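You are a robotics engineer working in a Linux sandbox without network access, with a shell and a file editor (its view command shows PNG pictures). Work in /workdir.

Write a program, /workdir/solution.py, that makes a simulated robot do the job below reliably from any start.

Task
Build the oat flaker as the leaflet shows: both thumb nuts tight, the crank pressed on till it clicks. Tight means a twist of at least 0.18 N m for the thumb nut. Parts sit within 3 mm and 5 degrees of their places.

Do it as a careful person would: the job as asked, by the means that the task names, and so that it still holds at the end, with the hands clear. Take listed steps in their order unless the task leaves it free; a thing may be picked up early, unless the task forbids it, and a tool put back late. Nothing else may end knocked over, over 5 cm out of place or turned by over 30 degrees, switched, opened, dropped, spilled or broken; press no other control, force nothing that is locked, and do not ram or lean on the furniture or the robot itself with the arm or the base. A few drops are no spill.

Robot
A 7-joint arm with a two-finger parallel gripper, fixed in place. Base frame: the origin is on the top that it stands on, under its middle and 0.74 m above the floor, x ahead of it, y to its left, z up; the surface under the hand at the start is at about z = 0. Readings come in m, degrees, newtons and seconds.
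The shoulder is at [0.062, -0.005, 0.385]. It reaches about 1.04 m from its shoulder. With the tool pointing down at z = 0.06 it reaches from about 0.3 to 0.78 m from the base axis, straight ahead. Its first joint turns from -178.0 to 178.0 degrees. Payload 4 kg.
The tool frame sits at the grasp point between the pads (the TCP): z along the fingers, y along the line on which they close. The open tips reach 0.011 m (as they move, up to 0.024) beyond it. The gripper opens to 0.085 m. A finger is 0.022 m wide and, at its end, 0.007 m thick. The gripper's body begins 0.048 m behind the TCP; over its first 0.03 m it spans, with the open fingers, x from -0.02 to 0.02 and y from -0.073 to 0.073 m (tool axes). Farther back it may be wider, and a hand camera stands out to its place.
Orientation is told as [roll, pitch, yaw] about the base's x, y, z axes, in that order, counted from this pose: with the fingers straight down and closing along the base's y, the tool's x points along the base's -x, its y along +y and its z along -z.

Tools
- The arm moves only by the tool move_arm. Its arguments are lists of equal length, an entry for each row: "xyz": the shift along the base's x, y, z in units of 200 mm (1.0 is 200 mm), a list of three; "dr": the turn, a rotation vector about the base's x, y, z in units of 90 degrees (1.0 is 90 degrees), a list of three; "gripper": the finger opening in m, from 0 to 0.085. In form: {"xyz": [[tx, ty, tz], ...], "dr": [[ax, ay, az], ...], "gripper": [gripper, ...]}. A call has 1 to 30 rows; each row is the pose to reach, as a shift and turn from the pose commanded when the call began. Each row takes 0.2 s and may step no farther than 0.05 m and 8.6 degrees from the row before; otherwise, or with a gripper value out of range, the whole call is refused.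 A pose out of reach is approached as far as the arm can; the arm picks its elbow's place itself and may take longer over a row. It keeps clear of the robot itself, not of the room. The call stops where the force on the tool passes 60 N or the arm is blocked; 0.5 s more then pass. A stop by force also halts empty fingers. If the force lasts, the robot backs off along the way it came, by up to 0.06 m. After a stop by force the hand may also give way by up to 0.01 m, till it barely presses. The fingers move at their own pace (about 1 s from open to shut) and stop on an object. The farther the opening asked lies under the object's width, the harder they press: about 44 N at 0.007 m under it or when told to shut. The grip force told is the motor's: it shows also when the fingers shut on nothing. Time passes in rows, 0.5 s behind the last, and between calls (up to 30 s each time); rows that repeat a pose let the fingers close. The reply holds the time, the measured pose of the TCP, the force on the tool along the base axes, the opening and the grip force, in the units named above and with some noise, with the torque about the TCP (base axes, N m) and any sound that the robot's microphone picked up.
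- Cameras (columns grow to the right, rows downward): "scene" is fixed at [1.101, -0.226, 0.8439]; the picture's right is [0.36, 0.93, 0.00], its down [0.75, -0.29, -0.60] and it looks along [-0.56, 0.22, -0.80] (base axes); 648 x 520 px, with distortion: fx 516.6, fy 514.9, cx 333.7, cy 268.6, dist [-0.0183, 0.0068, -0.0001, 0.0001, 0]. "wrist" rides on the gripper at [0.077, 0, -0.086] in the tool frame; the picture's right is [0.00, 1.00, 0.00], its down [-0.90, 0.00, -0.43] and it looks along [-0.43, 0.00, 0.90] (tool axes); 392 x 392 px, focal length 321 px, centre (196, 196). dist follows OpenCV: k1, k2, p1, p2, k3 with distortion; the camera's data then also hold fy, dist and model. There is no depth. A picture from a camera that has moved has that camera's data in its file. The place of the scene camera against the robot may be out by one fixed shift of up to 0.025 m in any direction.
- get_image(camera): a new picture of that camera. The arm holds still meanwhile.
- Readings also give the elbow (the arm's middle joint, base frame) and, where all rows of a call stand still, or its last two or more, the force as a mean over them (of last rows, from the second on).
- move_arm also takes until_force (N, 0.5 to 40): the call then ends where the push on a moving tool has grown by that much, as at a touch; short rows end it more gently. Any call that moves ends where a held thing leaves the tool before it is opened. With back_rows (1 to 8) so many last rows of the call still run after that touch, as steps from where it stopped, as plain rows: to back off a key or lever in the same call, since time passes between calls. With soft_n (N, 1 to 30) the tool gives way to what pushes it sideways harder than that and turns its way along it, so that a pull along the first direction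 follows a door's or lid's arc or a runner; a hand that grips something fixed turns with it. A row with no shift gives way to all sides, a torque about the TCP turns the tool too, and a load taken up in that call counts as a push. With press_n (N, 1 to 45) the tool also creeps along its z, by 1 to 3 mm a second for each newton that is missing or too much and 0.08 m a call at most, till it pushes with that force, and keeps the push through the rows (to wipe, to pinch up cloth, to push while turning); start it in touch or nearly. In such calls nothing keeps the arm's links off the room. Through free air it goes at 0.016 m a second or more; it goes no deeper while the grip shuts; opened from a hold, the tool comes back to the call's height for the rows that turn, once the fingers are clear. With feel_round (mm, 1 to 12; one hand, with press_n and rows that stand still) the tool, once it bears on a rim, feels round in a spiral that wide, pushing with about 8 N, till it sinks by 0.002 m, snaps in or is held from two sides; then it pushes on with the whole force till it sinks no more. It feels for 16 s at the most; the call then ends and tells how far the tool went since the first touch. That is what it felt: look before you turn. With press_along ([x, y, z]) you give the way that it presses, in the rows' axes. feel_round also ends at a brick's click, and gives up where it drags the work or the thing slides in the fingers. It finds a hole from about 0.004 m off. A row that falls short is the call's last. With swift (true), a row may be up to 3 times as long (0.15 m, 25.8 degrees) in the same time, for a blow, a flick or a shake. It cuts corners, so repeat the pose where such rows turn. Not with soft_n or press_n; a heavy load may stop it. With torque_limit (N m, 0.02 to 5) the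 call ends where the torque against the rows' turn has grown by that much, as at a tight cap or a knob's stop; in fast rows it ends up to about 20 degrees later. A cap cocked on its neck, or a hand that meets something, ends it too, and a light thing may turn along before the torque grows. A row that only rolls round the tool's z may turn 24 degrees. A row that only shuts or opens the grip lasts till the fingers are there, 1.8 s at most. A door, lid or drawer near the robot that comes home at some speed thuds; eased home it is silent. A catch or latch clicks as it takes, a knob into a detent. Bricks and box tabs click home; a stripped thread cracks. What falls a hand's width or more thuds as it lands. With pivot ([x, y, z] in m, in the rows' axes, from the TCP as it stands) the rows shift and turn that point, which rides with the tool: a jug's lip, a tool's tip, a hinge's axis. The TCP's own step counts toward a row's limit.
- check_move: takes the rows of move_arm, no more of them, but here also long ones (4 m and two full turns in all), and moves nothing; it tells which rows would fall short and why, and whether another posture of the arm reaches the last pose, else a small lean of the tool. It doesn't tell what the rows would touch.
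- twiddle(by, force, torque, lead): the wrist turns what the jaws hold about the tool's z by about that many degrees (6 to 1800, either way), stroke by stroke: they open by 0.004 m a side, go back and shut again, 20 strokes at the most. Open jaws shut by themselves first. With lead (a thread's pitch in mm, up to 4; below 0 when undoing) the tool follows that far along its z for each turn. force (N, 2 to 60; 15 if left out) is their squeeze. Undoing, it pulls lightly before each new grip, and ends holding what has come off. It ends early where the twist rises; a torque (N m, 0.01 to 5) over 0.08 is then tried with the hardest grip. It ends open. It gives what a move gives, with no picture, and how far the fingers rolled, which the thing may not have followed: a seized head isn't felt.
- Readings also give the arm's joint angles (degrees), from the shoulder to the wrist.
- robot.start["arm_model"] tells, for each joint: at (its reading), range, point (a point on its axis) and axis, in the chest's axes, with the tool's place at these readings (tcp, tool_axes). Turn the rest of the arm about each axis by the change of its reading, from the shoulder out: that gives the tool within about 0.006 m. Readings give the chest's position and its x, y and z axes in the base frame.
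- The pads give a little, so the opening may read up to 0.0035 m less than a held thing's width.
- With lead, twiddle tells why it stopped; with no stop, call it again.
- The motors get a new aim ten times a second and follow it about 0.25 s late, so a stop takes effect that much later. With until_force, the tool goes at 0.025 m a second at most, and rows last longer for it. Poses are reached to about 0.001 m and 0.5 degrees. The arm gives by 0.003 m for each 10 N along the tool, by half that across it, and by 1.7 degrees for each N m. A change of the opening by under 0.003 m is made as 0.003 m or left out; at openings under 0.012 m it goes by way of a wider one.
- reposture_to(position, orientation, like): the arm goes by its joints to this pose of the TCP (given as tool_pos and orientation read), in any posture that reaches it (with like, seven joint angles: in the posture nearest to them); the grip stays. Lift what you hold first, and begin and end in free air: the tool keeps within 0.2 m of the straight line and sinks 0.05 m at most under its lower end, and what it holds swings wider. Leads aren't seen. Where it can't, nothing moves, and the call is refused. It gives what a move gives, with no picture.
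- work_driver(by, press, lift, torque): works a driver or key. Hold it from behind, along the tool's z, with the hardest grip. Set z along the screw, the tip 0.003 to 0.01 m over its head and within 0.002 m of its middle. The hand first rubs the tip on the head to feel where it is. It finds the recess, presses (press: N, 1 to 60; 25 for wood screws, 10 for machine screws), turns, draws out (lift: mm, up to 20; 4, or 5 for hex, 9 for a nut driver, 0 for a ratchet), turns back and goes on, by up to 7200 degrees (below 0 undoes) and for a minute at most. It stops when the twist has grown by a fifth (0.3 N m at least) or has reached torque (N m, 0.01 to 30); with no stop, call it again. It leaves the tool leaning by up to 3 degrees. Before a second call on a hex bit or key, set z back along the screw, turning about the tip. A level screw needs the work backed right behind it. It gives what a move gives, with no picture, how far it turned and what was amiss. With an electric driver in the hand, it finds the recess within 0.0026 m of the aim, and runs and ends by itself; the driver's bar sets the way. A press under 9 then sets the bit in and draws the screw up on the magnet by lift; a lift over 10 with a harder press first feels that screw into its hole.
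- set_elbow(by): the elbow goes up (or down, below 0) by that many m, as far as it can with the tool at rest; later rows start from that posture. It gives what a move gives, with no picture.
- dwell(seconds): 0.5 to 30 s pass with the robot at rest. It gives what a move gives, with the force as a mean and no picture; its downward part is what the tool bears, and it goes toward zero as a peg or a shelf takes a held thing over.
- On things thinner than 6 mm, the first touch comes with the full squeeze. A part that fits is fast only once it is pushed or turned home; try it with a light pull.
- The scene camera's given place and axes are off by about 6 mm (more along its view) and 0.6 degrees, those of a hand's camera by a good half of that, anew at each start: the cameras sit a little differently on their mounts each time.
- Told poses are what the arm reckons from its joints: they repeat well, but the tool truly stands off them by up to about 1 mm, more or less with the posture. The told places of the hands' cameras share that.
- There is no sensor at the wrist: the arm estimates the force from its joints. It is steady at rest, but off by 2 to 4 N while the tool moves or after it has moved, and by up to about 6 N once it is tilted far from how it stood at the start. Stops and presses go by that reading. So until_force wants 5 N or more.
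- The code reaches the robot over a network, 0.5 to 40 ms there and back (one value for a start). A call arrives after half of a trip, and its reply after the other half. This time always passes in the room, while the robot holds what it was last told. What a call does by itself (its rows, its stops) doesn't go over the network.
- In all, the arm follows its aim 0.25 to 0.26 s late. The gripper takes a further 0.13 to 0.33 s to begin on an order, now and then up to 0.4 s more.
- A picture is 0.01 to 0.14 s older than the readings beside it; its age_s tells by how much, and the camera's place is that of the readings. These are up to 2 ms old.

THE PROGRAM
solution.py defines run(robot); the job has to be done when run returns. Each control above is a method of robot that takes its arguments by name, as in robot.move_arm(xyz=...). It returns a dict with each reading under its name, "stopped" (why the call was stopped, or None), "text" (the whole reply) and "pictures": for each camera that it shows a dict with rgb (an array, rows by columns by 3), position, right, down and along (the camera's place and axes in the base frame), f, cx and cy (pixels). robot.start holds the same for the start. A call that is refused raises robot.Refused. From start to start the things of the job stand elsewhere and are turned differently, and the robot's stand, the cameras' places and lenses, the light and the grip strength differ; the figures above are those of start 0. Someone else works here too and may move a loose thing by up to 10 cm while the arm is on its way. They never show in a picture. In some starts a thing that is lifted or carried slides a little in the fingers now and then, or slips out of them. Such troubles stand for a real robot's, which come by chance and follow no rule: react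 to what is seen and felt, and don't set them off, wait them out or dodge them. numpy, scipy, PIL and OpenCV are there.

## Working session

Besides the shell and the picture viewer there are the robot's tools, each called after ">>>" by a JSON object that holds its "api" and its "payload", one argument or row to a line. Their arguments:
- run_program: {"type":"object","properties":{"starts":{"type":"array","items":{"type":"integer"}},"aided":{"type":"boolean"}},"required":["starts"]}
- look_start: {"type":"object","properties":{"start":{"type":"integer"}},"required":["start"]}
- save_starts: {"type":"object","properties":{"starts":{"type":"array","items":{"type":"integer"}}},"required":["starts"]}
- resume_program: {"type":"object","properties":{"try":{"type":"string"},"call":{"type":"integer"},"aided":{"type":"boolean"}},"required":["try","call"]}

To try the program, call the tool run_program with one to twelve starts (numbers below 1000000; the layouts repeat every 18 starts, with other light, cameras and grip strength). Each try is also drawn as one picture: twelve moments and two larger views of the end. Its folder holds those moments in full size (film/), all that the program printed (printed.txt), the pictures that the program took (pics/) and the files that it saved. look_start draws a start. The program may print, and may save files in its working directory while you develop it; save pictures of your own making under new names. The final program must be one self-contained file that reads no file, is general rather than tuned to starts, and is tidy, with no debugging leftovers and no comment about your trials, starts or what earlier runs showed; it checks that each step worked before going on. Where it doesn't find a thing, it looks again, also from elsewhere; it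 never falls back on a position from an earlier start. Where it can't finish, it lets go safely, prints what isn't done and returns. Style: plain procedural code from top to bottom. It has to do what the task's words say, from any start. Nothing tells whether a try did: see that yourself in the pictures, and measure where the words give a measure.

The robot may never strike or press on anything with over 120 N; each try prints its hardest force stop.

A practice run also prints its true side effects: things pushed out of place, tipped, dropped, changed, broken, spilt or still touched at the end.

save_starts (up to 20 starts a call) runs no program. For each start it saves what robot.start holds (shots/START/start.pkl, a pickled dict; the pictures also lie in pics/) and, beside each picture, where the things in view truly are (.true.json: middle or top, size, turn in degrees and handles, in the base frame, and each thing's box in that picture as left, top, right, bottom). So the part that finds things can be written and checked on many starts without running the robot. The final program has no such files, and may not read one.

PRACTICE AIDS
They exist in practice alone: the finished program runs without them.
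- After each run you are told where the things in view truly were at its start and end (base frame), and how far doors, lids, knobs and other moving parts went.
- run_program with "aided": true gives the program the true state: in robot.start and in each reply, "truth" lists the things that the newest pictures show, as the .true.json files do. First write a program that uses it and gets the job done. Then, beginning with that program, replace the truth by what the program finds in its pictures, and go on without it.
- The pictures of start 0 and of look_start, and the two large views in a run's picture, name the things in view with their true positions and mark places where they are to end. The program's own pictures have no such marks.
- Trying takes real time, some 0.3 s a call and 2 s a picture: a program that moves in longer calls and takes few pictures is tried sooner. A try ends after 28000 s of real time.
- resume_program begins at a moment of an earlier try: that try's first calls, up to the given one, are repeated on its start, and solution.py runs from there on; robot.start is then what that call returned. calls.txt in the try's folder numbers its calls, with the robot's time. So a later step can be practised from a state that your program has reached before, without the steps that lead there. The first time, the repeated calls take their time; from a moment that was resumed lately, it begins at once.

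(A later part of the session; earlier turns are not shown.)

```bash
cd /workdir && cat src/60_search* && cat src/50_fit*
```

```text
# ---------------------------------------------------------------- finding things

# The directions of a part that may point down when it lies at rest; the usual one comes first.
UNDERSIDES = {"frame": [-Z], "scoop": [-Z, X, -X, Z], "bearing": [-Z, X, Z, Y], "keeper": [-Z, X, Y],
              "idle roller": [-Z], "drive roller": [-Z], "bridge": [-Z], "nut": [-Z, X, Z],
              "hopper": [-Z, unit([1, 0, -0.45]), Z], "lid": [-Z, unit([0.7, 0, 0.7])], "crank": [-Y, Y]}
MAIN_COLOUR = {"frame": "wood", "hopper": "green", "scoop": "green", "crank": "red", "drive roller": "brass",
               "bridge": "wood", "lid": "wood", "nut": "brass", "keeper": "black", "bearing": "white",
               "idle roller": "steel"}
RANDOM = np.random.default_rng(0)


def evidence(view, colour, skip, on_frame=False):
    """The colour maps from -1 (against) to 1 (for), and 0 where something else is known to be.

    A part that lies on the frame hides it, so then only the frame's pieces of a like colour are left out."""
    free = np.full(view["size"][::-1], 2, np.uint8)
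    alike = ("white", "steel") if colour in ("white", "steel") else (colour,)
    known = [(MODELS[thing["kind"]], thing["T"]) for name, thing in WORLD.items()
             if thing["kind"] in MAIN_COLOUR and name not in skip]
    for shape, T in known + [(hand_shape(view["opening"])["model"], view["tool"]), *view["holding"]]:
        for s in sorted(shape["solids"], key=lambda s: s["corners"][:, 2].max()) * (id(shape) not in skip):
            corners = apply(inverse(eye_of(view)) @ T, s["corners"])
            if corners[:, 2].max() > 0.02:
                corners[:, 2] = corners[:, 2].clip(0.02)
                backdrop = on_frame and shape is MODELS["frame"] and COLOURS[s["colour"]] not in alike
                cv2.fillConvexPoly(free, cv2.convexHull(np.round(project(view, corners)).astype(np.int32)), int(backdrop))
    maps = view["colours"].reshape(len(COLOURS), *free.shape)
    stands_out = 0.62 * view["on board"] * (1 - maps[COLOURS.index("board")]) * (free == 2)
    free = cv2.erode(np.pad(free[2:-2, 2:-2].clip(0, 1), 2), np.ones((3, 3)))
    maps = (2 * np.maximum(maps, np.maximum(maps[COLOURS.index(colour)], stands_out)) - 1) * free
    return cv2.GaussianBlur(maps.reshape(view["colours"].shape), (0, 0), 1)


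def silhouette_scores(shape, turns, middles, views, maps):
    """For many poses: how far the evidence is for a model within its silhouette and against it just outside."""
    points, areas, colours = shape["patches"]
    grow = 1 + 0.008 / np.ptp(shape["corners"], axis=0)
    points = np.float32(np.vstack([points - shape["middle"], (points - shape["middle"]) * grow]))
    areas, colours = np.float32(np.vstack([areas, areas * grow.prod() / grow])), np.tile(colours, 2)
    signs, shares = [np.repeat(pair, len(points) // 2) for pair in ((1.7, -0.7), (0.3, 0.7))]
    scores, totals = np.zeros((2, len(turns)))
    for view, image in zip(views, maps):
        back = inverse(eye_of(view))
        R = np.float32((back[:3, :3] @ turns).transpose(0, 2, 1))
        at = points @ R + np.float32(apply(back, middles))[:, None]
        size = np.maximum(0, -np.einsum("nij,nij->ni", areas @ R, at)) / at[..., 2].clip(0.05)
        uv = np.clip(project(view, at), 0, view["size"] - 1) + colours[:, None] * (0, view["size"][1])
        said = sample(image, uv)
        scores += (size * said) @ signs
        totals += (size * (0.15 + 0.85 * np.abs(said))) @ shares
    return scores / (totals + 1e-9)


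def floor_gaps(shape, turns, middles, count=150):
    """For many poses: how far a part is above the board, or above the table where the board isn't."""
    points = np.vstack([p[::1 + len(p) // count] for p in (shape["point"], shape["corners"])]) - shape["middle"]
    points = apply(inverse(WORLD["board"]["T"]), points @ turns.transpose(0, 2, 1) + middles[:, None])
    inside = 0.02 - np.linalg.norm(np.maximum(np.abs(points[..., :2]) - (0.41, 0.1), 0), axis=-1)
    return (points[..., 2] - BOARD_TOP * ramp(inside, 0, 2 * MM)).min(1)


def settled(shape, T):
    """The pose that a part would sink into from this one, by tilting alone."""
    R, middle, step = T[:3, :3], apply(T, shape["middle"]), 5
    axes = np.array([ORIGIN] + [heading(a) for a in range(0, 360, 15)])
    for _ in range(40):
        turns = Rotation.from_rotvec(axes * step, degrees=True).as_matrix() @ R
        gaps = floor_gaps(shape, turns, np.tile(middle, (len(axes), 1)), 600)
        R, step = turns[gaps.argmax()], step if gaps.max() > gaps[0] + 0.002 * MM else step / 2
        if step < 0.1:
            break
    return pose(middle - gaps.max() * Z - R @ shape["middle"], R)


def search(kind, underside, centre, spread, views, maps, lean, lift, count=200):
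    """The pose near a centre whose silhouette suits best, with that side down and leaning about so much.

    The part is kept `lift` above the floor, or at any height if that is None."""
    shape = MODELS[kind]
    level = Rotation.from_matrix(aligning(underside, -Z))
    turns = Rotation.from_rotvec(np.linspace(0, 360, count)[:, None] * Z, degrees=True) * level
    middles, wobble = np.tile(centre, (count, 1)), np.array([lean, lean, 14.0])
    for step in range(12 if lean else 8):
        changed = ((np.arange(count) >= 10) | (step == 0))[:, None]
        turns = Rotation.from_rotvec(RANDOM.normal(size=(count, 3)) * wobble * changed, degrees=True) * turns
        middles = middles + RANDOM.normal(size=(count, 3)) * spread * changed
        if lift is not None:
            middles[:, 2] += lift - floor_gaps(shape, turns.as_matrix(), middles)
        scores = silhouette_scores(shape, turns.as_matrix(), middles, views, maps)
        best = np.argsort(-scores)[np.arange(count) % 20]
        turns, middles, spread, wobble = turns[best], middles[best], (0.77 if lean else 0.68) * spread, 0.8 * wobble
    R = turns[0].as_matrix()
    return pose(middles[0] - R @ shape["middle"], R), scores[best[0]]


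def views_of(point, views):
    """The last few of the views that have the point in them."""
    return [view for view in views if in_picture(view, pixels(view, point), 0)][-5:]


def twins(kind, T):
    """A pose, and those that give nearly the same silhouette."""
    middle = pose(MODELS[kind]["middle"])
    changes = {"frame": [turn(Z, a) for a in (90, 180, 270)], "drive roller": [turn(Z, 180)], "scoop": [turn(Z, 180)],
               "bearing": [middle @ turn(Y, 180) @ inverse(middle)], "nut": [middle @ turn(Y, 180) @ inverse(middle)]}
    return [T] + [T @ change for change in changes.get(kind, ())]


def judge(name, kind, T, views, maps, prior, bonus):
    """Fits a guess and rates it by its edges and its silhouette.

    Likely ways of lying count more; a pose inside a fixed thing or in mid-air counts less."""
    shape = MODELS[kind]
    T, edges = fit(kind, T, views, (name,), prior)
    turns, middles = T[None, :3, :3], apply(T, shape["middle"])[None]
    quality = max(edges - 0.2, (edges + silhouette_scores(shape, turns, middles, views, maps)[0]) / 2)
    movable = [other for other in WORLD if other == name or other not in ("leaflet", "stand", "frame")]
    plugs_in = (10 if kind == "lid" else 5) * MM
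    quality -= 0.4 * ramp(-clearance(apply(T, shape["skin"]), movable, MM) - plugs_in, 0, 5 * MM)
    quality -= 0.4 * ramp(clearance(apply(T, shape["skin"]), (name, "leaflet", "stand", "room"), 0.015), 9 * MM, 15 * MM)
    usual = angle(T[:3, :3] @ UNDERSIDES[kind][0], -Z) < 45 or (kind == "keeper" and T[2, 2] < -0.7)
    sunk = ramp(floor_gaps(shape, turns, middles)[0], -2 * MM, -6 * MM)
    astray = ramp(off_board(middles[0]), 0.05, 0.1)
    return {"T": T, "quality": quality, "score": quality + bonus + 0.04 * usual - 0.1 * sunk - 0.15 * astray}


NOTHING = {"T": None, "quality": 0, "score": 0}


def over_frame(point):
    at = apply(inverse(WORLD["frame"]["T"]), point)
    return np.abs(at[:2]).max() < 0.12 and at[2] > 0.015


def recognise(name, centre, views, spread=0.01, anywhere=False):
    """Tries each way that a part may lie near a point, on the floor or else at any height, and gives the best."""
    kind, views = KINDS[name], views_of(centre, views)
    if len(views) < 2:
        return NOTHING
    on_frame = anywhere and kind != "frame" and over_frame(centre)
    maps = [evidence(view, MAIN_COLOUR[kind], (name,), on_frame) for view in views]
    lifts = (8 * MM, 0) if kind == "bridge" else (0,)
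    ways = [(side, 0, lift) for side in UNDERSIDES[kind] for lift in lifts]
    if anywhere or kind == "frame" or abs(off_board(centre)) < MODELS[kind]["radius"] + 2 * spread:
        ways += [(side, 2 if kind == "frame" else 14, None if anywhere else 0) for side in UNDERSIDES[kind]]
    if on_frame:
        ways += [(side, lean, None) for side in UNDERSIDES[kind] for lean in (5, 25)]
    results = [search(kind, side, centre, spread, views, maps, lean, lift) for side, lean, lift in ways]
    enough = max(0.15, max(score for _, score in results) - 0.2)
    judged = []
    expected = [WORLD["frame"]["T"] @ home for home in free_homes(kind)] if on_frame else []
    for T in expected + [WORLD[name]["T"]] if name in WORLD else expected:
        if np.linalg.norm(apply(T, MODELS[kind]["middle"]) - centre) < (0.03 if on_frame else 0.015):
            upright = np.abs(T[2, :3]).max() > 0.999 or "roller" in kind
            results.append((T, 1))
            ways.append((Z, 0 if upright and not on_frame else 1, 0))
    for (found, score), (side, lean, _) in zip(results, ways):
        for T in twins(kind, found) if score > enough else ():
            if lean or kind == "frame" or np.abs(side).max() < 1:
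                judged.append(judge(name, kind, T, views, maps, trust(8, 6), 0.1 * (kind == "frame")))
            else:
                judged.append(judge(name, kind, T, views, maps, trust((0.2, 0.2, 10), (10, 10, 0.3)), 0.1))
            if lean and kind != "frame":
                T = settled(MODELS[kind], judged[-1]["T"])
                if gap(T, judged[-1]["T"])[1] < 50:
                    judged.append(judge(name, kind, T, views, maps, trust((0.4, 0.4, 10), (10, 10, 0.4)), 0.08))
    return max(judged + [NOTHING], key=lambda result: result["score"])


def edges_explained(shape, poses, views, skip):
    """For each of the poses: which share of the pictures' edges, where any of them shows the model, lies on its outline."""
    shares = np.zeros(len(poses))
    for view in views:
        tone, region = 16 * np.sqrt(view["rgb"] + 10), np.zeros(view["size"][::-1], np.uint8)
        for T in poses:
            cv2.fillConvexPoly(region, cv2.convexHull(np.round(pixels(view, apply(T, shape["corners"]))).astype(np.int32)), 1)
        slope = np.linalg.norm(np.dstack([cv2.Sobel(tone, -1, 1, 0), cv2.Sobel(tone, -1, 0, 1)]), axis=2) / 4
        edges = ramp(slope, 5, 20) * cv2.dilate(region, np.ones((3, 3)))
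        for k, T in enumerate(poses):
            index, drawn = outline(shape, T, view, skip)[0], np.ones(4 * view["size"][::-1], np.uint8)
            ends = shape["point"][index, None] + shape["tangent"][index, None] * [[-1.1 * MM], [1.1 * MM]]
            cv2.polylines(drawn, list(np.round(4 * pixels(view, apply(T, ends))).astype(np.int32)), False, 0)
            near = ramp(cv2.distanceTransform(drawn, cv2.DIST_L2, 3)[::4, ::4] / 4, 2.5, 1)
            shares[k] += (edges * near).sum() / (edges.sum() + 1) / len(views)
    return shares


def which_way_round(name, T, views):
    """Some parts look much the same when turned over: the better of the two ways, and by how much it is."""
    kind, shape = KINDS[name], MODELS[KINDS[name]]
    on_edge = kind == "nut" and abs(T[2, 2]) < 0.9
    changes = list(itertools.product((0, 9, -9), (0, 2, -2, 4, -4), (0, 2.5, -2.5))) if on_edge else [(0, 0, 0)]
    pivot, guesses = pose(shape["middle"]), []
    for twin in (T, T @ pivot @ turn(Y, 180) @ inverse(pivot)):
        resting = settled(shape, twin)
        flat = abs(resting[2, 2]) < 0.02 or np.abs(resting[2, :3]).max() > 0.999
        guesses.append((twin, trust(4, 4), 0))
        for yaw, along, aside in changes:
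            change = pose((along * Z + aside * np.cross(Z, resting[2, :3])) * MM, spin(resting[2, :3], yaw))
            guesses.append((resting @ pivot @ change @ inverse(pivot), trust((0.3, 0.3, 10), (10, 10, 0.3)), 0.12 * flat))
    poses, met = zip(*[fit(kind, guess, views, (name,), prior, (3, 2, 2, 1.5, 1.5, 1, 1)) for guess, prior, _ in guesses])
    merits = edges_explained(shape, poses, views, (name,)) + met + [bonus for _, _, bonus in guesses]
    return poses[merits.argmax()], np.ptp(merits.reshape(2, -1).max(1))


def likely_places(name, views, count, on_frame=False):
    """Where the views agree that a part's colour is: on and round the board, or at any height about the frame."""
    kind, cell = KINDS[name], 0.004
    shape, colour = MODELS[kind], MAIN_COLOUR[kind]
    base, (length, breadth), heights = "board", (0.54, 0.27), [BOARD_TOP + min(shape["radius"] / 2, 0.05) - 0.006]
    if on_frame:
        base, (length, breadth) = "frame", (0.116, 0.116)
        heights = np.arange(0.02, MODELS["frame"]["corners"][:, 2].max() + 0.035, 0.012)
    grid = np.stack(np.meshgrid(np.arange(-length, length, cell), np.arange(-breadth, breadth, cell), heights), -1)
    points = apply(WORLD[base]["T"], grid.reshape(len(grid), -1, 3))
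    votes, voters = np.zeros(points.shape[:2]), np.full(points.shape[:2], 0.5)
    for view in views:
        image = np.vsplit(evidence(view, colour, (name,), on_frame), len(COLOURS))[COLOURS.index(colour)]
        vote = sample(image, pixels(view, points))
        votes, voters = votes + vote.clip(0), voters + np.abs(vote)
    size = {"frame": 0.035, "hopper": 0.015, "scoop": 0.018, "bridge": 0.015, "lid": 0.015}.get(kind, 0.007) / cell
    share, points = (votes / voters).reshape(grid.shape[:3]), points.reshape(-1, 3)
    peaks = (cv2.GaussianBlur(share, (0, 0), size) - 0.8 * cv2.GaussianBlur(share, (0, 0), 2.5 * size)).ravel()
    for other in {"leaflet", "stand"} & set(WORLD):
        peaks[distance(shape_of(other), apply(inverse(WORLD[other]["T"]), points)) < 0] = 0
    places = []
    while len(places) < count and peaks.max() > 0.06:
        places.append(points[peaks.argmax()])
        peaks[np.linalg.norm(points - places[-1], axis=1) < max(0.03, 0.8 * shape["radius"])] = 0
    return places


def find(name, views, frame_too=False):
    """Searches the views for a part; notes it if it is there."""
    places = [(place, False) for place in likely_places(name, views, 6)]
    if frame_too:
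        places[1:1] = [(place, True) for place in likely_places(name, views, 3, True)]
    best = NOTHING
    for place, anywhere in places:
        best = max(best, recognise(name, place, views, anywhere=anywhere), key=lambda result: result["score"])
        if best["quality"] > 0.78:
            break
    if best["quality"] > 0.45:
        put(name, KINDS[name], best["T"])
    return best["quality"]


LEVEL = trust((0.01, 0.01, 5), (50, 50, 0.01))


def find_board(views):
    guesses = [WORLD["board"]["T"] @ pose(X * along) for along in (-0.03, 0, 0.03)]
    fits = [fit("board", T, views, ("board",), LEVEL, (18, 14, 10, 8, 6, 4, 3, 2, 1.5)) for T in guesses]
    put("board", "board", max(fits, key=lambda found: found[1])[0])
    for view in views:
        sort_colours(view)


def find_leaflet(views):
    """The leaflet stands along one side of the board: the side where green drawings show."""
    sheet = np.mgrid[-0.2:0.2:60j, 0.19:0.3:20j, 0:0:1j].reshape(3, -1).T
    sheet[:, 2] = 2 * (sheet[:, 1] - 0.19)
    sides = [WORLD["board"]["T"] @ turn(Z, a) for a in (0, 180)]
    green = np.zeros(2)
    for (k, side), view in itertools.product(enumerate(sides), views):
        uv = pixels(view, apply(side, sheet))
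        shown = in_picture(view, uv) & ~covered(view, apply(side, sheet))
        green[k] += shown @ sample(view["colours"], (uv + (0, COLOURS.index("green") * view["size"][1]))[None])[0]
    fits = [fit("leaflet", sides[green.argmax()] @ pose((along, out, 0)), views, ("leaflet",), LEVEL, (12, 8, 5, 3, 2, 1.5))
            for along in np.arange(-0.12, 0.13, 0.04) for out in (0.165, 0.195, 0.225)]
    put("leaflet", "leaflet", max(fits, key=lambda found: found[1])[0])


# ---------------------------------------------------------------- fitting outlines

EDGE_LOSS = 0.1  # pixels by which blur draws a contour in


def covered(view, points, skip=()):
    """Which points are out of sight behind the known things, the fingers or what they hold."""
    eye = eye_of(view)[:3, 3]
    result = hidden(points, eye, skip)
    for shape, T in ((hand_shape(view["opening"])["model"], view["tool"]),) + view["holding"]:
        if id(shape) not in skip:
            result |= blocked(shape, apply(inverse(T), points), apply(inverse(T), eye), 1.2 * MM)
    return result


def outline(shape, T, view, skip):
    """The indices of a model's edge samples that a view shows, and which lie on its contour."""
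    eye = apply(inverse(T), eye_of(view)[:3, 3])
    first, second = [((eye - shape["point"]) * shape[side]).sum(1) > 0 for side in ("first", "second")]
    index = np.flatnonzero(np.where(shape["crease"], first | second, first != second))
    index = index[in_picture(view, pixels(view, apply(T, shape["point"][index])), 5)]
    index = index[~blocked(shape, shape["point"][index], eye, -0.3 * MM)]
    index = index[~covered(view, apply(T, shape["point"][index]), skip)]
    return index, ((first != second) | shape["rim"])[index]


def edge_offsets(shape, T, view, seen, reach):
    """How far (pixels) the picture's edges lie off a model's, with weights and derivatives.

    The derivatives are by the thing's pose and by the camera's mount."""
    index, contour = seen
    eye = eye_of(view)
    points = apply(inverse(eye) @ T, shape["point"][index])
    uv = project(view, points)
    if reach > 2:
        reach = round(reach * np.clip(0.33 / points[:, 2].mean(), 1, 2))
    along = project(view, apply(inverse(eye) @ T, shape["point"][index] + MM * shape["tangent"][index])) - uv
    length = np.linalg.norm(along, axis=1) * points[:, 2] / (view["f"] * MM)
    along = unit(along)
    across = np.c_[-along[:, 1], along[:, 0]]
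    outward = shape["point"][index] + MM * (shape["first"][index] + shape["second"][index])
    across[((project(view, apply(inverse(eye) @ T, outward)) - uv) * across).sum(1) < 0] *= -1
    steps = np.arange(-2 * reach - 1, 2 * reach + 1.1, 0.5)
    rows = uv[:, None] + steps[:, None] * across[:, None]
    profile = sum(sample(view["rgb"], rows + k * along[:, None], cv2.INTER_CUBIC) for k in (-1, 0, 1)).clip(0) / 3 + 10
    usual = profile.mean(1, keepdims=True)
    profile = 16 * np.sqrt(profile) if reach > 1.5 else 5.7 * np.sqrt(usual) * (profile / usual) ** 1.4
    slope = np.linalg.norm(profile[:, 2:] - profile[:, :-2], axis=2)
    left, middle, right = slope[:, :-2], slope[:, 1:-1], slope[:, 2:]
    peaks = (middle > left) * (middle >= right) * middle * np.exp(-0.5 * (steps[2:-2] / reach) ** 2)
    suits = np.ones_like(peaks)
    if reach > 1.5:
        rows = np.clip(rows[:, 2:-2], 3, view["size"] - 4) + shape["colour"][index, None, None] * (0, view["size"][1])
        inner, outer = [sample(view["colours"], rows + side * across[:, None]) for side in (-2.5, 2.5)]
        suits = 0.1 + np.clip(inner - outer, 0, 0.9) * (contour & ~shape["rim"][index])[:, None]
    best = np.arange(len(index)), (peaks * suits).argmax(1)
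    bend = np.minimum(left[best] - 2 * middle[best] + right[best], -1e-6)
    offset = steps[2:-2][best[1]] + np.clip(0.25 * (left[best] - right[best]) / bend, -0.5, 0.5)
    offset += EDGE_LOSS * (contour & ~shape["rim"][index])
    worth = np.where(contour, 1, 0.3) * np.minimum(length, 1)
    strength = (peaks[best] > 0) * middle[best] ** 2 / (middle[best] ** 2 + 10 ** 2)
    weight = worth * strength * suits[best] / (1 + (offset / (0.6 * reach)) ** 2) ** 2
    local = np.c_[across, -(across * points[:, :2]).sum(1) / points[:, 2]] * view["f"] / points[:, 2:]
    world = local @ eye[:3, :3].T
    return {"offset": offset, "weight": weight, "total": worth.sum(),
            "met": worth @ (ramp(np.abs(offset), 1.5, 0.6) * ramp(middle[best], 2, 7) * (peaks[best] > 0)),
            "by pose": np.c_[np.cross(shape["point"][index] @ T[:3, :3].T, world), world],
            "by mount": -np.c_[np.cross(points, local), local]}


def trust(turns, shifts, axes=np.eye(3), lever=ORIGIN):
    """The weight of a guess that is good to so many degrees about, and mm along, the given axes.

    The shifts are those of the point at `lever` from the thing's origin."""
    spread = np.r_[np.radians(np.broadcast_to(turns, 3)), np.broadcast_to(shifts, 3) * MM]
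    both = np.kron(np.eye(2), axes)
    both[:3, 3:] = np.cross(np.eye(3), lever) @ axes
    return both @ np.diag(spread ** -2.0) @ both.T


def adjust(things, views, reaches, calibrate=False):
    """Moves things (kind, T, prior, skip), and the camera's mount if asked, until the edges agree.

    Each view may stand a little off its told place. Notes the share of each contour that was met."""
    slack = np.zeros((len(views), 3))
    guesses = [thing["T"] for thing in things]
    first = 6 + slack.size
    for count, reach in enumerate(reaches):
        H = np.diag(np.r_[np.zeros(6), np.full(slack.size, (0.6 * MM) ** -2), np.zeros(6 * len(things))])
        H[:6, :6] = trust(1, 5) if calibrate else trust(1e-5, 1e-5)
        b = -H.diagonal() * np.r_[np.zeros(6), slack.ravel(), np.zeros(6 * len(things))]
        for k, thing in enumerate(things):
            shape, own = MODELS[thing["kind"]], slice(first + 6 * k, first + 6 * k + 6)
            H[own, own], b[own] = thing["prior"], thing["prior"] @ difference(guesses[k], thing["T"])
            if count % 3 == 0:
                thing["seen"] = [outline(shape, thing["T"], view, thing["skip"]) for view in views]
            met = total = 0
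            for j, (view, seen) in enumerate(zip(views, thing["seen"])):
                if len(seen[0]):
                    e = edge_offsets(shape, shifted(thing["T"], slack[j]), view, seen, reach)
                    J = np.c_[e["by mount"], e["by pose"][:, 3:], e["by pose"]]
                    columns = np.r_[0:6, 6 + 3 * j:9 + 3 * j, own]
                    H[np.ix_(columns, columns)] += (J.T * e["weight"]) @ J
                    b[columns] += (J.T * e["weight"]) @ e["offset"]
                    met, total = met + e["met"], total + e["total"]
            thing["met"] = met / (total + 3)
        step = np.linalg.solve(H, b)
        slack += step[6:first].reshape(-1, 3)
        if calibrate:
            STATE["mount"] = STATE["mount"] @ nudged(pose(), step[:6])
        for thing, own in zip(things, step[first:].reshape(-1, 6)):
            thing["T"] = nudged(thing["T"], own)


def colouring(kind, T, views, skip):
    """How far the faces of a model that the views show have its main colour, from 0 to 1."""
    shape = MODELS[kind]
    main = shape["patches"][2] == COLOURS.index(MAIN_COLOUR.get(kind, "board" if kind == "board" else "white"))
    points, areas, colours = [rows[main] for rows in shape["patches"]]
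    good = total = 0
    for view in views:
        eye = apply(inverse(T), eye_of(view)[:3, 3])
        uv = pixels(view, apply(T, points))
        size = (unit(eye - points) * unit(areas)).sum(1).clip(0) * in_picture(view, uv)
        size *= ~blocked(shape, points, eye, -0.3 * MM) & ~covered(view, apply(T, points), skip)
        good += size @ sample(view["colours"], (uv + colours[:, None] * (0, view["size"][1]))[None])[0]
        total += size.sum()
    return (good + 0.4) / (total + 1)


def fit(kind, T, views, skip=(), prior=trust(10, 10), reaches=(6, 4, 3, 2, 2, 1.5, 1.5, 1, 1)):
    """Fits a model to the views: its pose, and how well edges and colours agree, from 0 to 1."""
    thing = {"kind": kind, "T": T, "prior": prior, "skip": skip}
    adjust([thing], views, reaches)
    return thing["T"], thing["met"] * min(1, 0.2 + 2 * colouring(kind, thing["T"], views, skip))


def calibrate(views, names):
    """Finds how the camera truly sits on the hand, together with the poses of the named things."""
    things = [dict(WORLD[name], prior=LEVEL if name == "board" else trust(5, 8), skip=(name,)) for name in names]
    adjust(things, views, (8, 6, 5, 4, 3, 2, 2, 1.5, 1.5, 1.5, 1, 1, 1), calibrate=True)
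    for name, thing in zip(names, things):
        WORLD[name]["T"] = thing["T"]
```

```bash
cd /workdir && cp solution.py tmp/solution_027.py && printf 'def run(robot):\n    print("idle")\n' > solution.py && cat t39.py t40.py && cat dev.py && cat build.py
```

```text
exec(open('dev.py').read())
import sys
ims=[]
for run,name,P in (('027_start59','keeper 2',(0.397,0.749,0.008)),('027_start66','bearing 2',(0.89,-0.329,0.025))):
    S=snaps_of(run); P=np.array(P); W=[s for s in S if s['n']>24][0]
    for s in S[:7]:
        s=dict(s,world=W['world'],mount=W['mount']); v=restore(s); uv=pixels(v,P)
        print(run,s['n'],f1(uv),in_picture(v,uv,0),f1(1e3*eye_of(v)[:3,3]))
        if in_picture(v,uv,-60): ims+= [v['rgb'],classes(v)]
    print({n:f1(1e3*middle_of(n)) for n in WORLD if n[:3] in('kee','bea')})
tile(ims,4,'tmp/v.png')
exec(open('dev.py').read())
import sys
for run in sorted(os.path.basename(p) for p in glob.glob('runs/02[567]_*')):
    S=[]
    with open(f'runs/{run}/snaps.pkl','rb') as f:
        while len(S)<14: S.append(pickle.load(f))
    W=S[-1]; B=[];Tb=[]
    g=np.mgrid[-0.52:0.52:53j,-0.18:0.18:19j,0:0:1j].reshape(3,-1).T; beyond=(np.abs(g[:,:2])-(0.43,0.12)).max(1); g[:,2]=BOARD_TOP*(beyond<0)
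    rows=[]
    for s in S[:7]:
        STATE.pop('board tones',None); v=restore(dict(s,world=W['world'],mount=W['mount'],seated={},held=None)); P=apply(WORLD['board']['T'],g); uv=pixels(v,P); ok=in_picture(v,uv)&~covered(v,P,('board',)); c=sample(v['rgb'],uv[None])[0]
        b=c[ok&(beyond<-0.015)]; t=c[ok&(beyond>0.015)]; rows.append(np.r_[np.median(b,0),np.median(t,0),(b.max(1)>250).mean(),(b.min(1)>250).mean()])
    r=np.array(rows); lb,lt=np.log(r[:,:3]+10),np.log(r[:,3:6]+10); d=lt-lb; k=r[:,6].argmin()
    print(run[:3]+run[9:],'board',r[:,1].min().round(),r[:,1].max().round(),'tint',(lb[k,:2]-lb[k,1:]).round(2),'table-board',d[k].round(2),'sat',r[:,6].min().round(2),r[:,6].max().round(2),r[:,7].max().round(2))
import os,glob,pickle,json,time
os.environ['OMP_NUM_THREADS']='1'; os.environ['OPENBLAS_NUM_THREADS']='1'
for _f in sorted(glob.glob('/workdir/src/*.py')): exec(compile(open(_f).read(),_f,'exec'))
class FakeRobot:
    def __init__(s,start): s.start=start
def truth_of(i):
    t={}
    for j in (i%18,i%18+18):
        for c in ('scene','wrist'):
            for k,x in enumerate(json.load(open(f'/workdir/shots/{j}/pics/000_{c}.true.json'))['things']):
                if not any(y['name']==x['name'] and np.abs(np.array(y['centre'])-x['centre']).max()<0.004 for y in t.values()): t[len(t)]=x
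    if i%18==8: t[99]=dict(name='flaker board',centre=[0.468,0.1,0.011],yaw=44,tilt=0)
    return list(t.values())
def data_of(i):
    f={0:'009_start18',12:'009_start30'}.get(i, f'010_start{i}' if i<9 else f'011_start{i}')
    d=pickle.load(open(f'/workdir/runs/{f}/data.pkl','rb'))
    for v in d['survey']+d['frame']+[v for _,vs in d['close'] for v in vs]:
        if v: v['rgb']=v['rgb'].astype(np.float32); v['tone']=16*np.sqrt(v['rgb']+10); v['holding']=()
    connect(FakeRobot(d['start'])); STATE['mount']=STATE['told mount']=d['mount']
    put('board','board',d['board'])
    for v in d['survey']+d['frame']+[v for _,vs in d['close'] for v in vs]: sort_colours(v)
    return d
def tile(ims,n,path):
    ims=[np.clip(i,0,255).astype(np.uint8) for i in ims]
    while len(ims)%n: ims.append(ims[0]*0)
    cv2.imwrite(path,np.vstack([np.hstack(ims[i:i+n]) for i in range(0,len(ims),n)])[:,:,::-1])

KIND={'flaker frame':'frame','flake scoop':'scoop','bearing bar':'bearing','keeper bar':'keeper','drive roller':'drive roller','idle roller':'idle roller','bridge plate':'bridge','hopper':'hopper','hopper lid':'lid','thumb nut':'nut','crank handle':'crank','flaker board':'board','flaker leaflet':'leaflet'}
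def truth_pose(t):
    k=KIND[t['name']]; R=spin(Z,t['yaw'])
    if k=='crank': R=R@spin(Z,-90)@spin(X,90)
    if 'roller' in k: R=R@spin(Z,90)
    if k=='board': return pose((*t['centre'][:2],0),R)
    return pose(np.array(t['centre'])-R@MODELS[k]['middle'],R)
def draw(view,things=None,K=1,skipself=True):
    im=cv2.resize(np.clip(view['rgb'],0,255).astype(np.uint8),None,fx=K,fy=K,interpolation=cv2.INTER_CUBIC)
    for name,th in (things or WORLD).items():
        if th['kind'] in ('table','stand','rest','cradle'): continue
        sh=MODELS[th['kind']]; idx,c=outline(sh,th['T'],view,(name,id(sh)))
        for u in (pixels(view,apply(th['T'],sh['point'][idx]))+0.5)*K-0.5: cv2.circle(im,tuple(int(round(x)) for x in u),0 if K<2 else 1,(255,0,255),-1)
    return im

def classes(v):
    C=np.array([(255,120,0),(255,255,0),(0,200,0),(255,0,0),(200,200,200),(0,80,80),(200,0,200),(20,40,110)],float)
    return np.einsum('chw,ck->hwk',v['colours'].reshape(8,392,392),C).clip(0,255)

def snaps_of(run):
    out=[]
    with open(f'/workdir/runs/{run}/snaps.pkl','rb') as f:
        while True:
            try: out.append(pickle.load(f))
            except EOFError: return out
def restore(s, mount=None):
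    """view and world as at that snap"""
    if 'arm' not in STATE: connect(FakeRobot(pickle.load(open('/workdir/shots/15/start.pkl','rb'))))
    WORLD.clear(); WORLD.update({n:dict(t) for n,t in s['world'].items()}); MODELS['frame']=BARE_FRAME; STATE['seated']={}
    for n,p in s['seated'].items(): join(n,p['home'],p['T'])
    STATE.update(held=s['held'] and dict(s['held']),mount=s['mount'] if mount is None else mount); STATE['told mount']=s['told mount']
    v=view_of(s['pic']); v.update(tool=s['tool'],opening=s['opening'],holding=())
    if s['held']: v['holding']=((MODELS[s['held']['kind']],s['tool']@s['held']['grip']),)
    sort_colours(v); return v
def f1(v): return '[' + ' '.join(f'{x:.1f}' for x in np.ravel(v)) + ']'
def at(T, w=0.03, q=None):
    q = postures(T)[0][0] if q is None else q
    STATE['reply']=dict(STATE['reply'],tool_pos=T[:3,3],orientation=Rotation.from_matrix(T[:3,:3]@TOOL_DOWN).as_euler('xyz',degrees=True),**{'joint angles':np.degrees(q)},width=w); STATE['aim']=T; return q
def from_ck(pattern):
    keep,world,reply=pickle.load(open(glob.glob(pattern)[0],'rb'))
    STATE.clear(); STATE.update(keep,reply=reply); STATE.setdefault('failed',[]); WORLD.clear(); WORLD.update(world); MODELS['frame']=BARE_FRAME
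    for name,part in list(STATE['seated'].items()): join(name,part['home'],part['T'])
"""python build.py [--stop NAME] [--resume runs/X/ck_..pkl] [--extra file] [--final]"""
import sys,glob,pickle,zlib,base64,re,os
a=sys.argv[1:]; opt=lambda k: a[a.index(k)+1] if k in a else None
s=''.join(open(f).read() for f in sorted(glob.glob('/workdir/src/*.py')))
if '--final' not in a:
    d=open('/workdir/dev_log.py').read()
    if opt('--stop'): d=d.replace('STOP_AFTER = None','STOP_AFTER = %r'%opt('--stop'))
    if opt('--resume'):
        f=glob.glob(opt('--resume'))[0]; n=int(re.search(r'ck_(\d+)',f).group(1))
        d=d.replace('RESUME = None','RESUME = %r'%base64.b64encode(zlib.compress(pickle.dumps((n,pickle.load(open(f,'rb')))))))
        print('resume',os.path.basename(os.path.dirname(f)),'call',n)
    s+=d
    if opt('--extra'): s+='\n\n'+open(opt('--extra')).read()
compile(s,'solution.py','exec'); open('/workdir/solution.py','w').write(s)
```

>>> {"api": "resume_program", "payload": {
  "try": "027_start66",
  "call": 1,
  "aided": true
}}

```text
start 66: the program ran to its end; ended at 1 s after 0 calls; force stops 0; side effects: none; picture: runs/028_start66/film.png
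truly, at the start (base frame, m): flaker frame middle [0.565, -0.076, 0.076], turned -165.0 degrees; flake scoop middle [0.812, -0.361, 0.032], turned 135.0 degrees; bearing bar middle [0.89, -0.329, 0.025], turned 49.0 degrees; keeper bar middle [0.681, -0.191, 0.02], turned 135.0 degrees; bearing bar middle [0.175, 0.028, 0.008], turned 63.0 degrees; keeper bar middle [0.433, 0.062, 0.02], turned 135.0 degrees; drive roller middle [0.332, 0.119, 0.029], turned 45.0 degrees; idle roller middle [0.727, -0.283, 0.029], turned 45.0 degrees; bridge plate middle [0.608, -0.273, 0.026], turned 135.0 degrees; hopper middle [0.422, -0.141, 0.047], turned 22.0 degrees; hopper lid middle [0.355, -0.07, 0.03], turned 24.0 degrees; thumb nut middle [0.483, -0.223, 0.021], turned -49.0 degrees; thumb nut middle [0.323, 0.225, 0.021], turned 120.0 degrees; crank handle middle [0.222, 0.127, 0.024], turned -135.0 degrees; flaker board middle [0.518, -0.103, 0.011], turned 135.0 degrees
truly, at the end (base frame, m): flaker frame middle [0.565, -0.076, 0.076], turned -165.0 degrees; flake scoop middle [0.812, -0.361, 0.032], turned 135.0 degrees; bearing bar middle [0.89, -0.329, 0.025], turned 49.0 degrees; keeper bar middle [0.681, -0.191, 0.02], turned 135.0 degrees; bearing bar middle [0.175, 0.028, 0.008], turned 63.0 degrees; keeper bar middle [0.433, 0.062, 0.02], turned 135.0 degrees; drive roller middle [0.332, 0.119, 0.029], turned 45.0 degrees; idle roller middle [0.727, -0.283, 0.029], turned 45.0 degrees; bridge plate middle [0.608, -0.273, 0.026], turned 135.0 degrees; hopper middle [0.422, -0.141, 0.047], turned 22.0 degrees; hopper lid middle [0.355, -0.07, 0.03], turned 24.0 degrees; thumb nut middle [0.483, -0.223, 0.021], turned -49.0 degrees; thumb nut middle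 [0.323, 0.225, 0.021], turned 120.0 degrees; crank handle middle [0.222, 0.127, 0.024], turned -135.0 degrees; flaker board middle [0.518, -0.103, 0.011], turned 135.0 degrees
idle
```

```bash
cd /workdir && cp tmp/solution_027.py solution.py && cat src/80_watching* src/90_main*
```

```text
# ---------------------------------------------------------------- keeping track of things

SURE = 0.55
SEEMS_NEARER = 1.1 * MM  # by so much a part in the fingers looks nearer to the camera than it is


class Stuck(Exception):
    """The job can't go on."""


def views_round(target, reach, slants, skip=(), earlier=()):
    """Pictures of a target from several sides, after the earlier ones."""
    views = list(earlier)
    for slant in slants:
        view = look(target, reach, slant, views, skip)
        views += [view] if view else []
    return views


def survey(slant, aside=0.03):
    """Pictures all along the board."""
    stops = [(u, aside * (-1) ** k, BOARD_TOP) for k, u in enumerate(np.linspace(-0.42, 0.42, 7))]
    views = []
    for stop in sorted(apply(WORLD["board"]["T"], stops), key=np.linalg.norm):
        view = look(stop, 0.45, slant, views[-1:])
        views += [view] if view else []
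    return views


def take_stock():
    """Finds the board, the leaflet and the parts, and how the camera sits."""
    pictures = STATE["robot"].start["pictures"]
    STATE["told mount"] = STATE["mount"] = inverse(tool()) @ camera_pose(pictures["wrist"])
    put("board", "board", board_in_scene(view_of(pictures["scene"])))
    put("unknown", "unknown", WORLD["board"]["T"])
    put("room", "room", WORLD["board"]["T"])
    move(shifted(tool(), Z * max(0, 0.34 - tool()[2, 3])))
    views = survey(16)
    del WORLD["unknown"]
    find_board(views)
    put("room", "room", WORLD["board"]["T"])
    find_leaflet(views)
    large = ["frame", "hopper", "bridge", "lid"]
    for name in large:
        find(name, views)
    if "frame" not in WORLD and find("frame", survey(28, 0.08)) < 0.45:
        raise Stuck("the frame was not found")
    close = views_round(middle_of("frame"), 0.24, (10, 45, 45, 45), ("frame",))
    calibrate(views + close, [name for name in ["board"] + large if name in WORLD])
    for name in KINDS:
        find(name, views + close if name == "frame" else views)
    calibrate(views + close, [name for name in ["board", *KINDS] if name in WORLD])
    STATE["frame at start"] = STATE["frame at survey"] = WORLD["frame"]["T"]
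    for name, kind in (("bridge", "rest"), ("idle roller", "cradle"), ("drive roller", "cradle")):
        if name in WORLD:
            along = unit(WORLD[name]["T"][:3, 0] * (1, 1, 0))
            put(f"{name}'s {kind}", kind, pose((*middle_of(name)[:2], BOARD_TOP), np.c_[along, np.cross(Z, along), Z]))


def audit(views):
    """Forgets the loose parts that the views should show but don't."""
    for name in [name for name in KINDS if name in WORLD and name != "frame"]:
        points = apply(WORLD[name]["T"], shape_of(name)["patches"][0])
        showing = [view for view in views
                   if (in_picture(view, pixels(view, points)) & ~covered(view, points, (name,))).mean() > 0.7]
        if showing and colouring(KINDS[name], WORLD[name]["T"], showing, (name,)) < 0.15:
            del WORLD[name]


def inspect(name, anywhere):
    """Finds from close by how a part lies near its noted place, with more pictures while in doubt; gives how well it was seen."""
    kind, views = KINDS[name], []
    for slants in ((20, 40), (55, 30), (45, 60)):
        centre = middle_of(name)
        views = views_round(centre, 0.15 + 1.1 * shape_of(name)["radius"], slants, (name,), views)
        found = recognise(name, centre, views, anywhere=anywhere)
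        for place in likely_places(name, views, 2) if found["quality"] < 0.7 else ():
            found = max(found, recognise(name, place, views), key=lambda result: result["score"])
        if found["quality"] < 0.42:
            break
        T, margin = which_way_round(name, found["T"], views) if kind in ("nut", "bearing", "scoop") else (found["T"], 1)
        put(name, kind, T)
        if np.linalg.norm(middle_of(name) - centre) > 0.01:
            views = []
        elif margin > (0.25 if kind == "nut" else 0.12) and found["quality"] > SURE:
            break
    return found["quality"]


def locate(name):
    """Makes sure from close by where a part lies, and searches for it if it isn't where it was."""
    last = STATE["lost"].pop(name, None)
    for attempt in range(7):
        if name in WORLD:
            last = middle_of(name)
            raised = apply(WORLD[name]["T"], shape_of(name)["corners"])[:, 2].min() > BOARD_TOP + 11 * MM
            if inspect(name, raised or attempt > 2) > SURE - 0.02 * attempt:
                return True
            del WORLD[name]
        if attempt == 0 and last is not None:
            views = views_round(last * (1, 1, 0), 0.38, (15, 30, 30))
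        elif attempt % 3 == 1 and name != "frame":
            views = views_round(middle_of("frame"), 0.28, (15, 45, 45, 45), ("frame",))
        else:
            views = survey(12 + 4 * attempt, 0.1 * (-1) ** attempt)
        audit(views)
        for lost in [name] + [other for other in KINDS if other != name]:
            if lost not in WORLD and lost not in STATE["seated"] and lost != (STATE["held"] or {}).get("name"):
                find(lost, views, frame_too=lost == name != "frame")
    return False


def spin_lock(kind, T):
    """The weight that keeps a round part from turning about its axis in a fit."""
    turns = (0.1, 1e3, 1e3) if "roller" in kind else (1e3, 1e3, 0.1 if kind in ROUND else 1e3)
    return trust(turns, 1e3, T[:3, :3])


def see_grip(view):
    """Measures how the held part sits between the fingers; gives how well it was seen.

    One picture tells little of depth, so the part keeps its depth in the fingers unless it has clearly slid."""
    held, axes = STATE["held"], view["tool"][:3, :3]
    shape, pads = MODELS[held["kind"]], pose(held["centre"])

    def shown(T):
        return outline(shape, T, view, (id(shape),))[1].sum()

    def fitted(slip, turns, depth):
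        guess = view["tool"] @ slip @ held["grip"]
        lever = apply(view["tool"], held["centre"]) - guess[:3, 3]
        prior = trust(turns, (3, 0.3, depth), axes, lever) + spin_lock(held["kind"], guess)
        T, quality = fit(held["kind"], guess, [view], (id(shape),), prior, (4, 3, 2, 2, 1.5, 1.5, 1, 1))
        return T, quality * min(1, 1.1 * np.sqrt(shown(T) / expected))

    expected = shown(view["tool"] @ held["grip"])
    if expected < 25:
        return 0.5
    (T, quality), free = fitted(pose(), 0.15, 0.03), fitted(pose(), (0.15, 6, 0.15), 3)
    for x, z, pitch in ((0, 0, 0), (0, 0, 9), (0, 0, -9), (0, 5, 0), (5, 0, 0), (-5, 0, 0), (0, -4, 0), (0, 9, 0),
                        (0, 0, 20), (0, 0, -20), (0, 0, 35), (0, 0, -35)):
        if max(quality, free[1]) > 0.72:
            break
        other = fitted(pose(np.array((x, 0, z)) * MM) @ pads @ turn(Y, pitch) @ inverse(pads), (2, 6, 1), 3)
        if other[1] > max(quality, free[1], 0.55) + 0.08:
            free = other
    slid = shifted(free[0], axes @ unit((held["centre"] - STATE["mount"][:3, 3]) * (1, 0, 1)) * SEEMS_NEARER)
    off, turned = gap(slid @ inverse(held["grip"]) @ pads, T @ inverse(held["grip"]) @ pads)
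    if max(off, np.radians(turned) * shape["radius"]) > 2.5 * MM and free[1] > max(quality + 0.04, SURE):
        T = slid
    quality = max(quality, free[1])
    if quality > 0.4:
        held["grip"] = inverse(view["tool"]) @ T
        view["holding"] = ((shape, T),)
    return quality


def see_frame(views):
    """Measures the frame's pose anew; False if it isn't near where it was. It keeps its height and tilt unless it has rocked."""
    before = WORLD["frame"]["T"]
    T, quality = fit("frame", before, views, ("frame",), trust(1, 3))
    for far, count in ((0.006, 6), (0.012, 12), (0.018, 16)):
        for a in np.arange(count) * 360 / count if quality < 0.7 else ():
            other = fit("frame", shifted(before, far * heading(a)), views, ("frame",), trust((1, 1, 2), 3))
            if other[1] > quality + 0.06:
                T, quality = other
    if angle(T[:3, 2], before[:3, 2]) < {1: 1.5, 2: 0.9}.get(len(views), 0):
        steady = nudged(before, difference(T, before) * (0, 0, 1, 1, 1, 0))
        T, quality = fit("frame", steady, views, ("frame",), trust((0.005, 0.005, 2), (3, 3, 0.01)), (3, 2, 1.5, 1, 1))
    if quality > 0.5:
        put("frame", "frame", T)
    return quality > 0.5


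def locate_frame():
    if not see_frame(views_round(middle_of("frame"), 0.26, (25, 45), ("frame",))):
        if not locate("frame"):
            raise Stuck("the frame is lost")
        measure_frame()


def measure_frame():
    return see_frame(views_round(middle_of("frame"), 0.24, (10, 45, 45, 45), ("frame",)))


def follow_board():
    """Where the frame has moved, the board may have slid along, with all that lies on it."""
    if gap(WORLD["frame"]["T"], STATE["frame at survey"])[0] < 0.01:
        return
    before, STATE["frame at survey"] = WORLD["board"]["T"], WORLD["frame"]["T"]
    riding = [name for name in WORLD if name not in (*FLOOR, "frame", "room") and off_board(middle_of(name)) < 0]
    find_board(survey(16))
    for name in riding:
        WORLD[name]["T"] = WORLD["board"]["T"] @ inverse(before) @ WORLD[name]["T"]


# ---------------------------------------------------------------- the job

ORDER = ["scoop", "bearing 1", "bearing 2", "idle roller", "drive roller", "keeper 1", "keeper 2", "bridge",
         "nut 1", "nut 2", "hopper", "lid", "crank"]


def transfer(name, plan):
    """Takes a part to a better place on the board, or into its seat; gives the seat if it was made fast there."""
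    kind, stop = KINDS[name], plan["leave"]
    if not take(name, plan):
        STATE["failed"].append(plan["take"]["tool"])
        return None
    if stop["seat"] is None:
        if not set_down(stop):
            STATE["failed"].append(stop["tool"])
            put_aside()
        return None
    home = stop["seat"]["home"]
    if kind != "crank":
        home = home @ inverse(stop["seat"]["T"]) @ stop["part"]
    if not bring_to_seat(stop) or kind == "crank" and not press_on():
        STATE["failed"].append(stop["tool"])
        lost_at_seat = not holding() and gap(stop["tool"], tool())[0] < 0.07
        back_out(stop)
        put_aside()
        locate_frame()
        if not lost_at_seat:
            return None
        fast = kind not in ("nut", "crank")
    elif kind == "nut":
        fast = screw_down(name, home)
    else:
        let_go(stop["opening"])
        fast = kind != "crank" or STATE["clicked"] or push_home(home)
    put(name, kind, WORLD["frame"]["T"] @ home)
    if not fast:
        locate_frame()
        put(name, kind, WORLD["frame"]["T"] @ home)
    return home if fast else None


def install(name):
    """Gets one part from wherever it lies into its seat."""
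    for _ in range(14):
        steady_frame()
        follow_board()
        if not locate(name):
            raise Stuck(f"the {KINDS[name]} was not found")
        home = threaded_on(name)
        if home is not None:
            fast = push_home(home) if name == "crank" else screw_again(name, home)
        else:
            plan = plan_for(name)
            if plan is None:
                drag(name)
                continue
            home = transfer(name, plan)
            fast = home is not None
        if fast and check_seat(name, home):
            return
    raise Stuck(f"the {KINDS[name]} could not be brought into its seat")


def run(robot):
    connect(robot)
    try:
        take_stock()
        for name in ORDER:
            install(name)
        print("The oat flaker is built.")
    except (Stuck, robot.Refused) as reason:
        print(f"Stopped: {reason}. Not fitted:", ", ".join(name for name in ORDER if name not in STATE["seated"]))
        if STATE["held"]:
            put_aside()
    feel(shifted(tool(), 0.05 * Z), 5 * MM)
```

```bash
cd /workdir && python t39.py
```

```text
027_start59 3 [1642.3 -238.1] False [318.9 -2.5 442.2]
027_start59 5 [862.3 -12.6] False [320.0 278.7 442.6]
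027_start59 7 [14.9 -669.7] False [552.8 78.0 448.0]
027_start59 9 [429.6 -94.4] False [326.0 271.2 450.8]
027_start59 11 [358.2 -82.0] False [307.3 560.2 440.2]
027_start59 13 [95.6 105.6] True [564.7 452.8 436.9]
027_start59 15 [195.7 132.0] True [260.3 707.4 449.1]
{'keeper 1': '[529.8 133.7 18.0]', 'keeper 2': '[292.9 -262.1 5.9]', 'bearing 1': '[533.3 553.1 22.7]', 'bearing 2': '[509.0 1.1 25.2]'}
027_start66 3 [748.1 839.9] False [326.9 184.1 443.3]
027_start66 5 [2575.3 -1031.1] False [483.3 -20.5 409.6]
027_start66 7 [376.7 313.1] True [269.3 139.5 415.7]
027_start66 9 [480.7 88.3] False [547.4 33.5 450.8]
027_start66 11 [145.0 -66.3] False [505.0 -298.6 439.0]
027_start66 13 [242.6 52.9] True [746.5 -107.3 436.2]
027_start66 15 [125.0 141.3] True [707.7 -492.1 440.0]
{'keeper 1': '[432.2 63.2 20.0]', 'keeper 2': '[681.6 -189.7 20.3]', 'bearing 1': '[173.0 26.9 9.6]', 'bearing 2': '[515.6 201.5 9.9]'}
```

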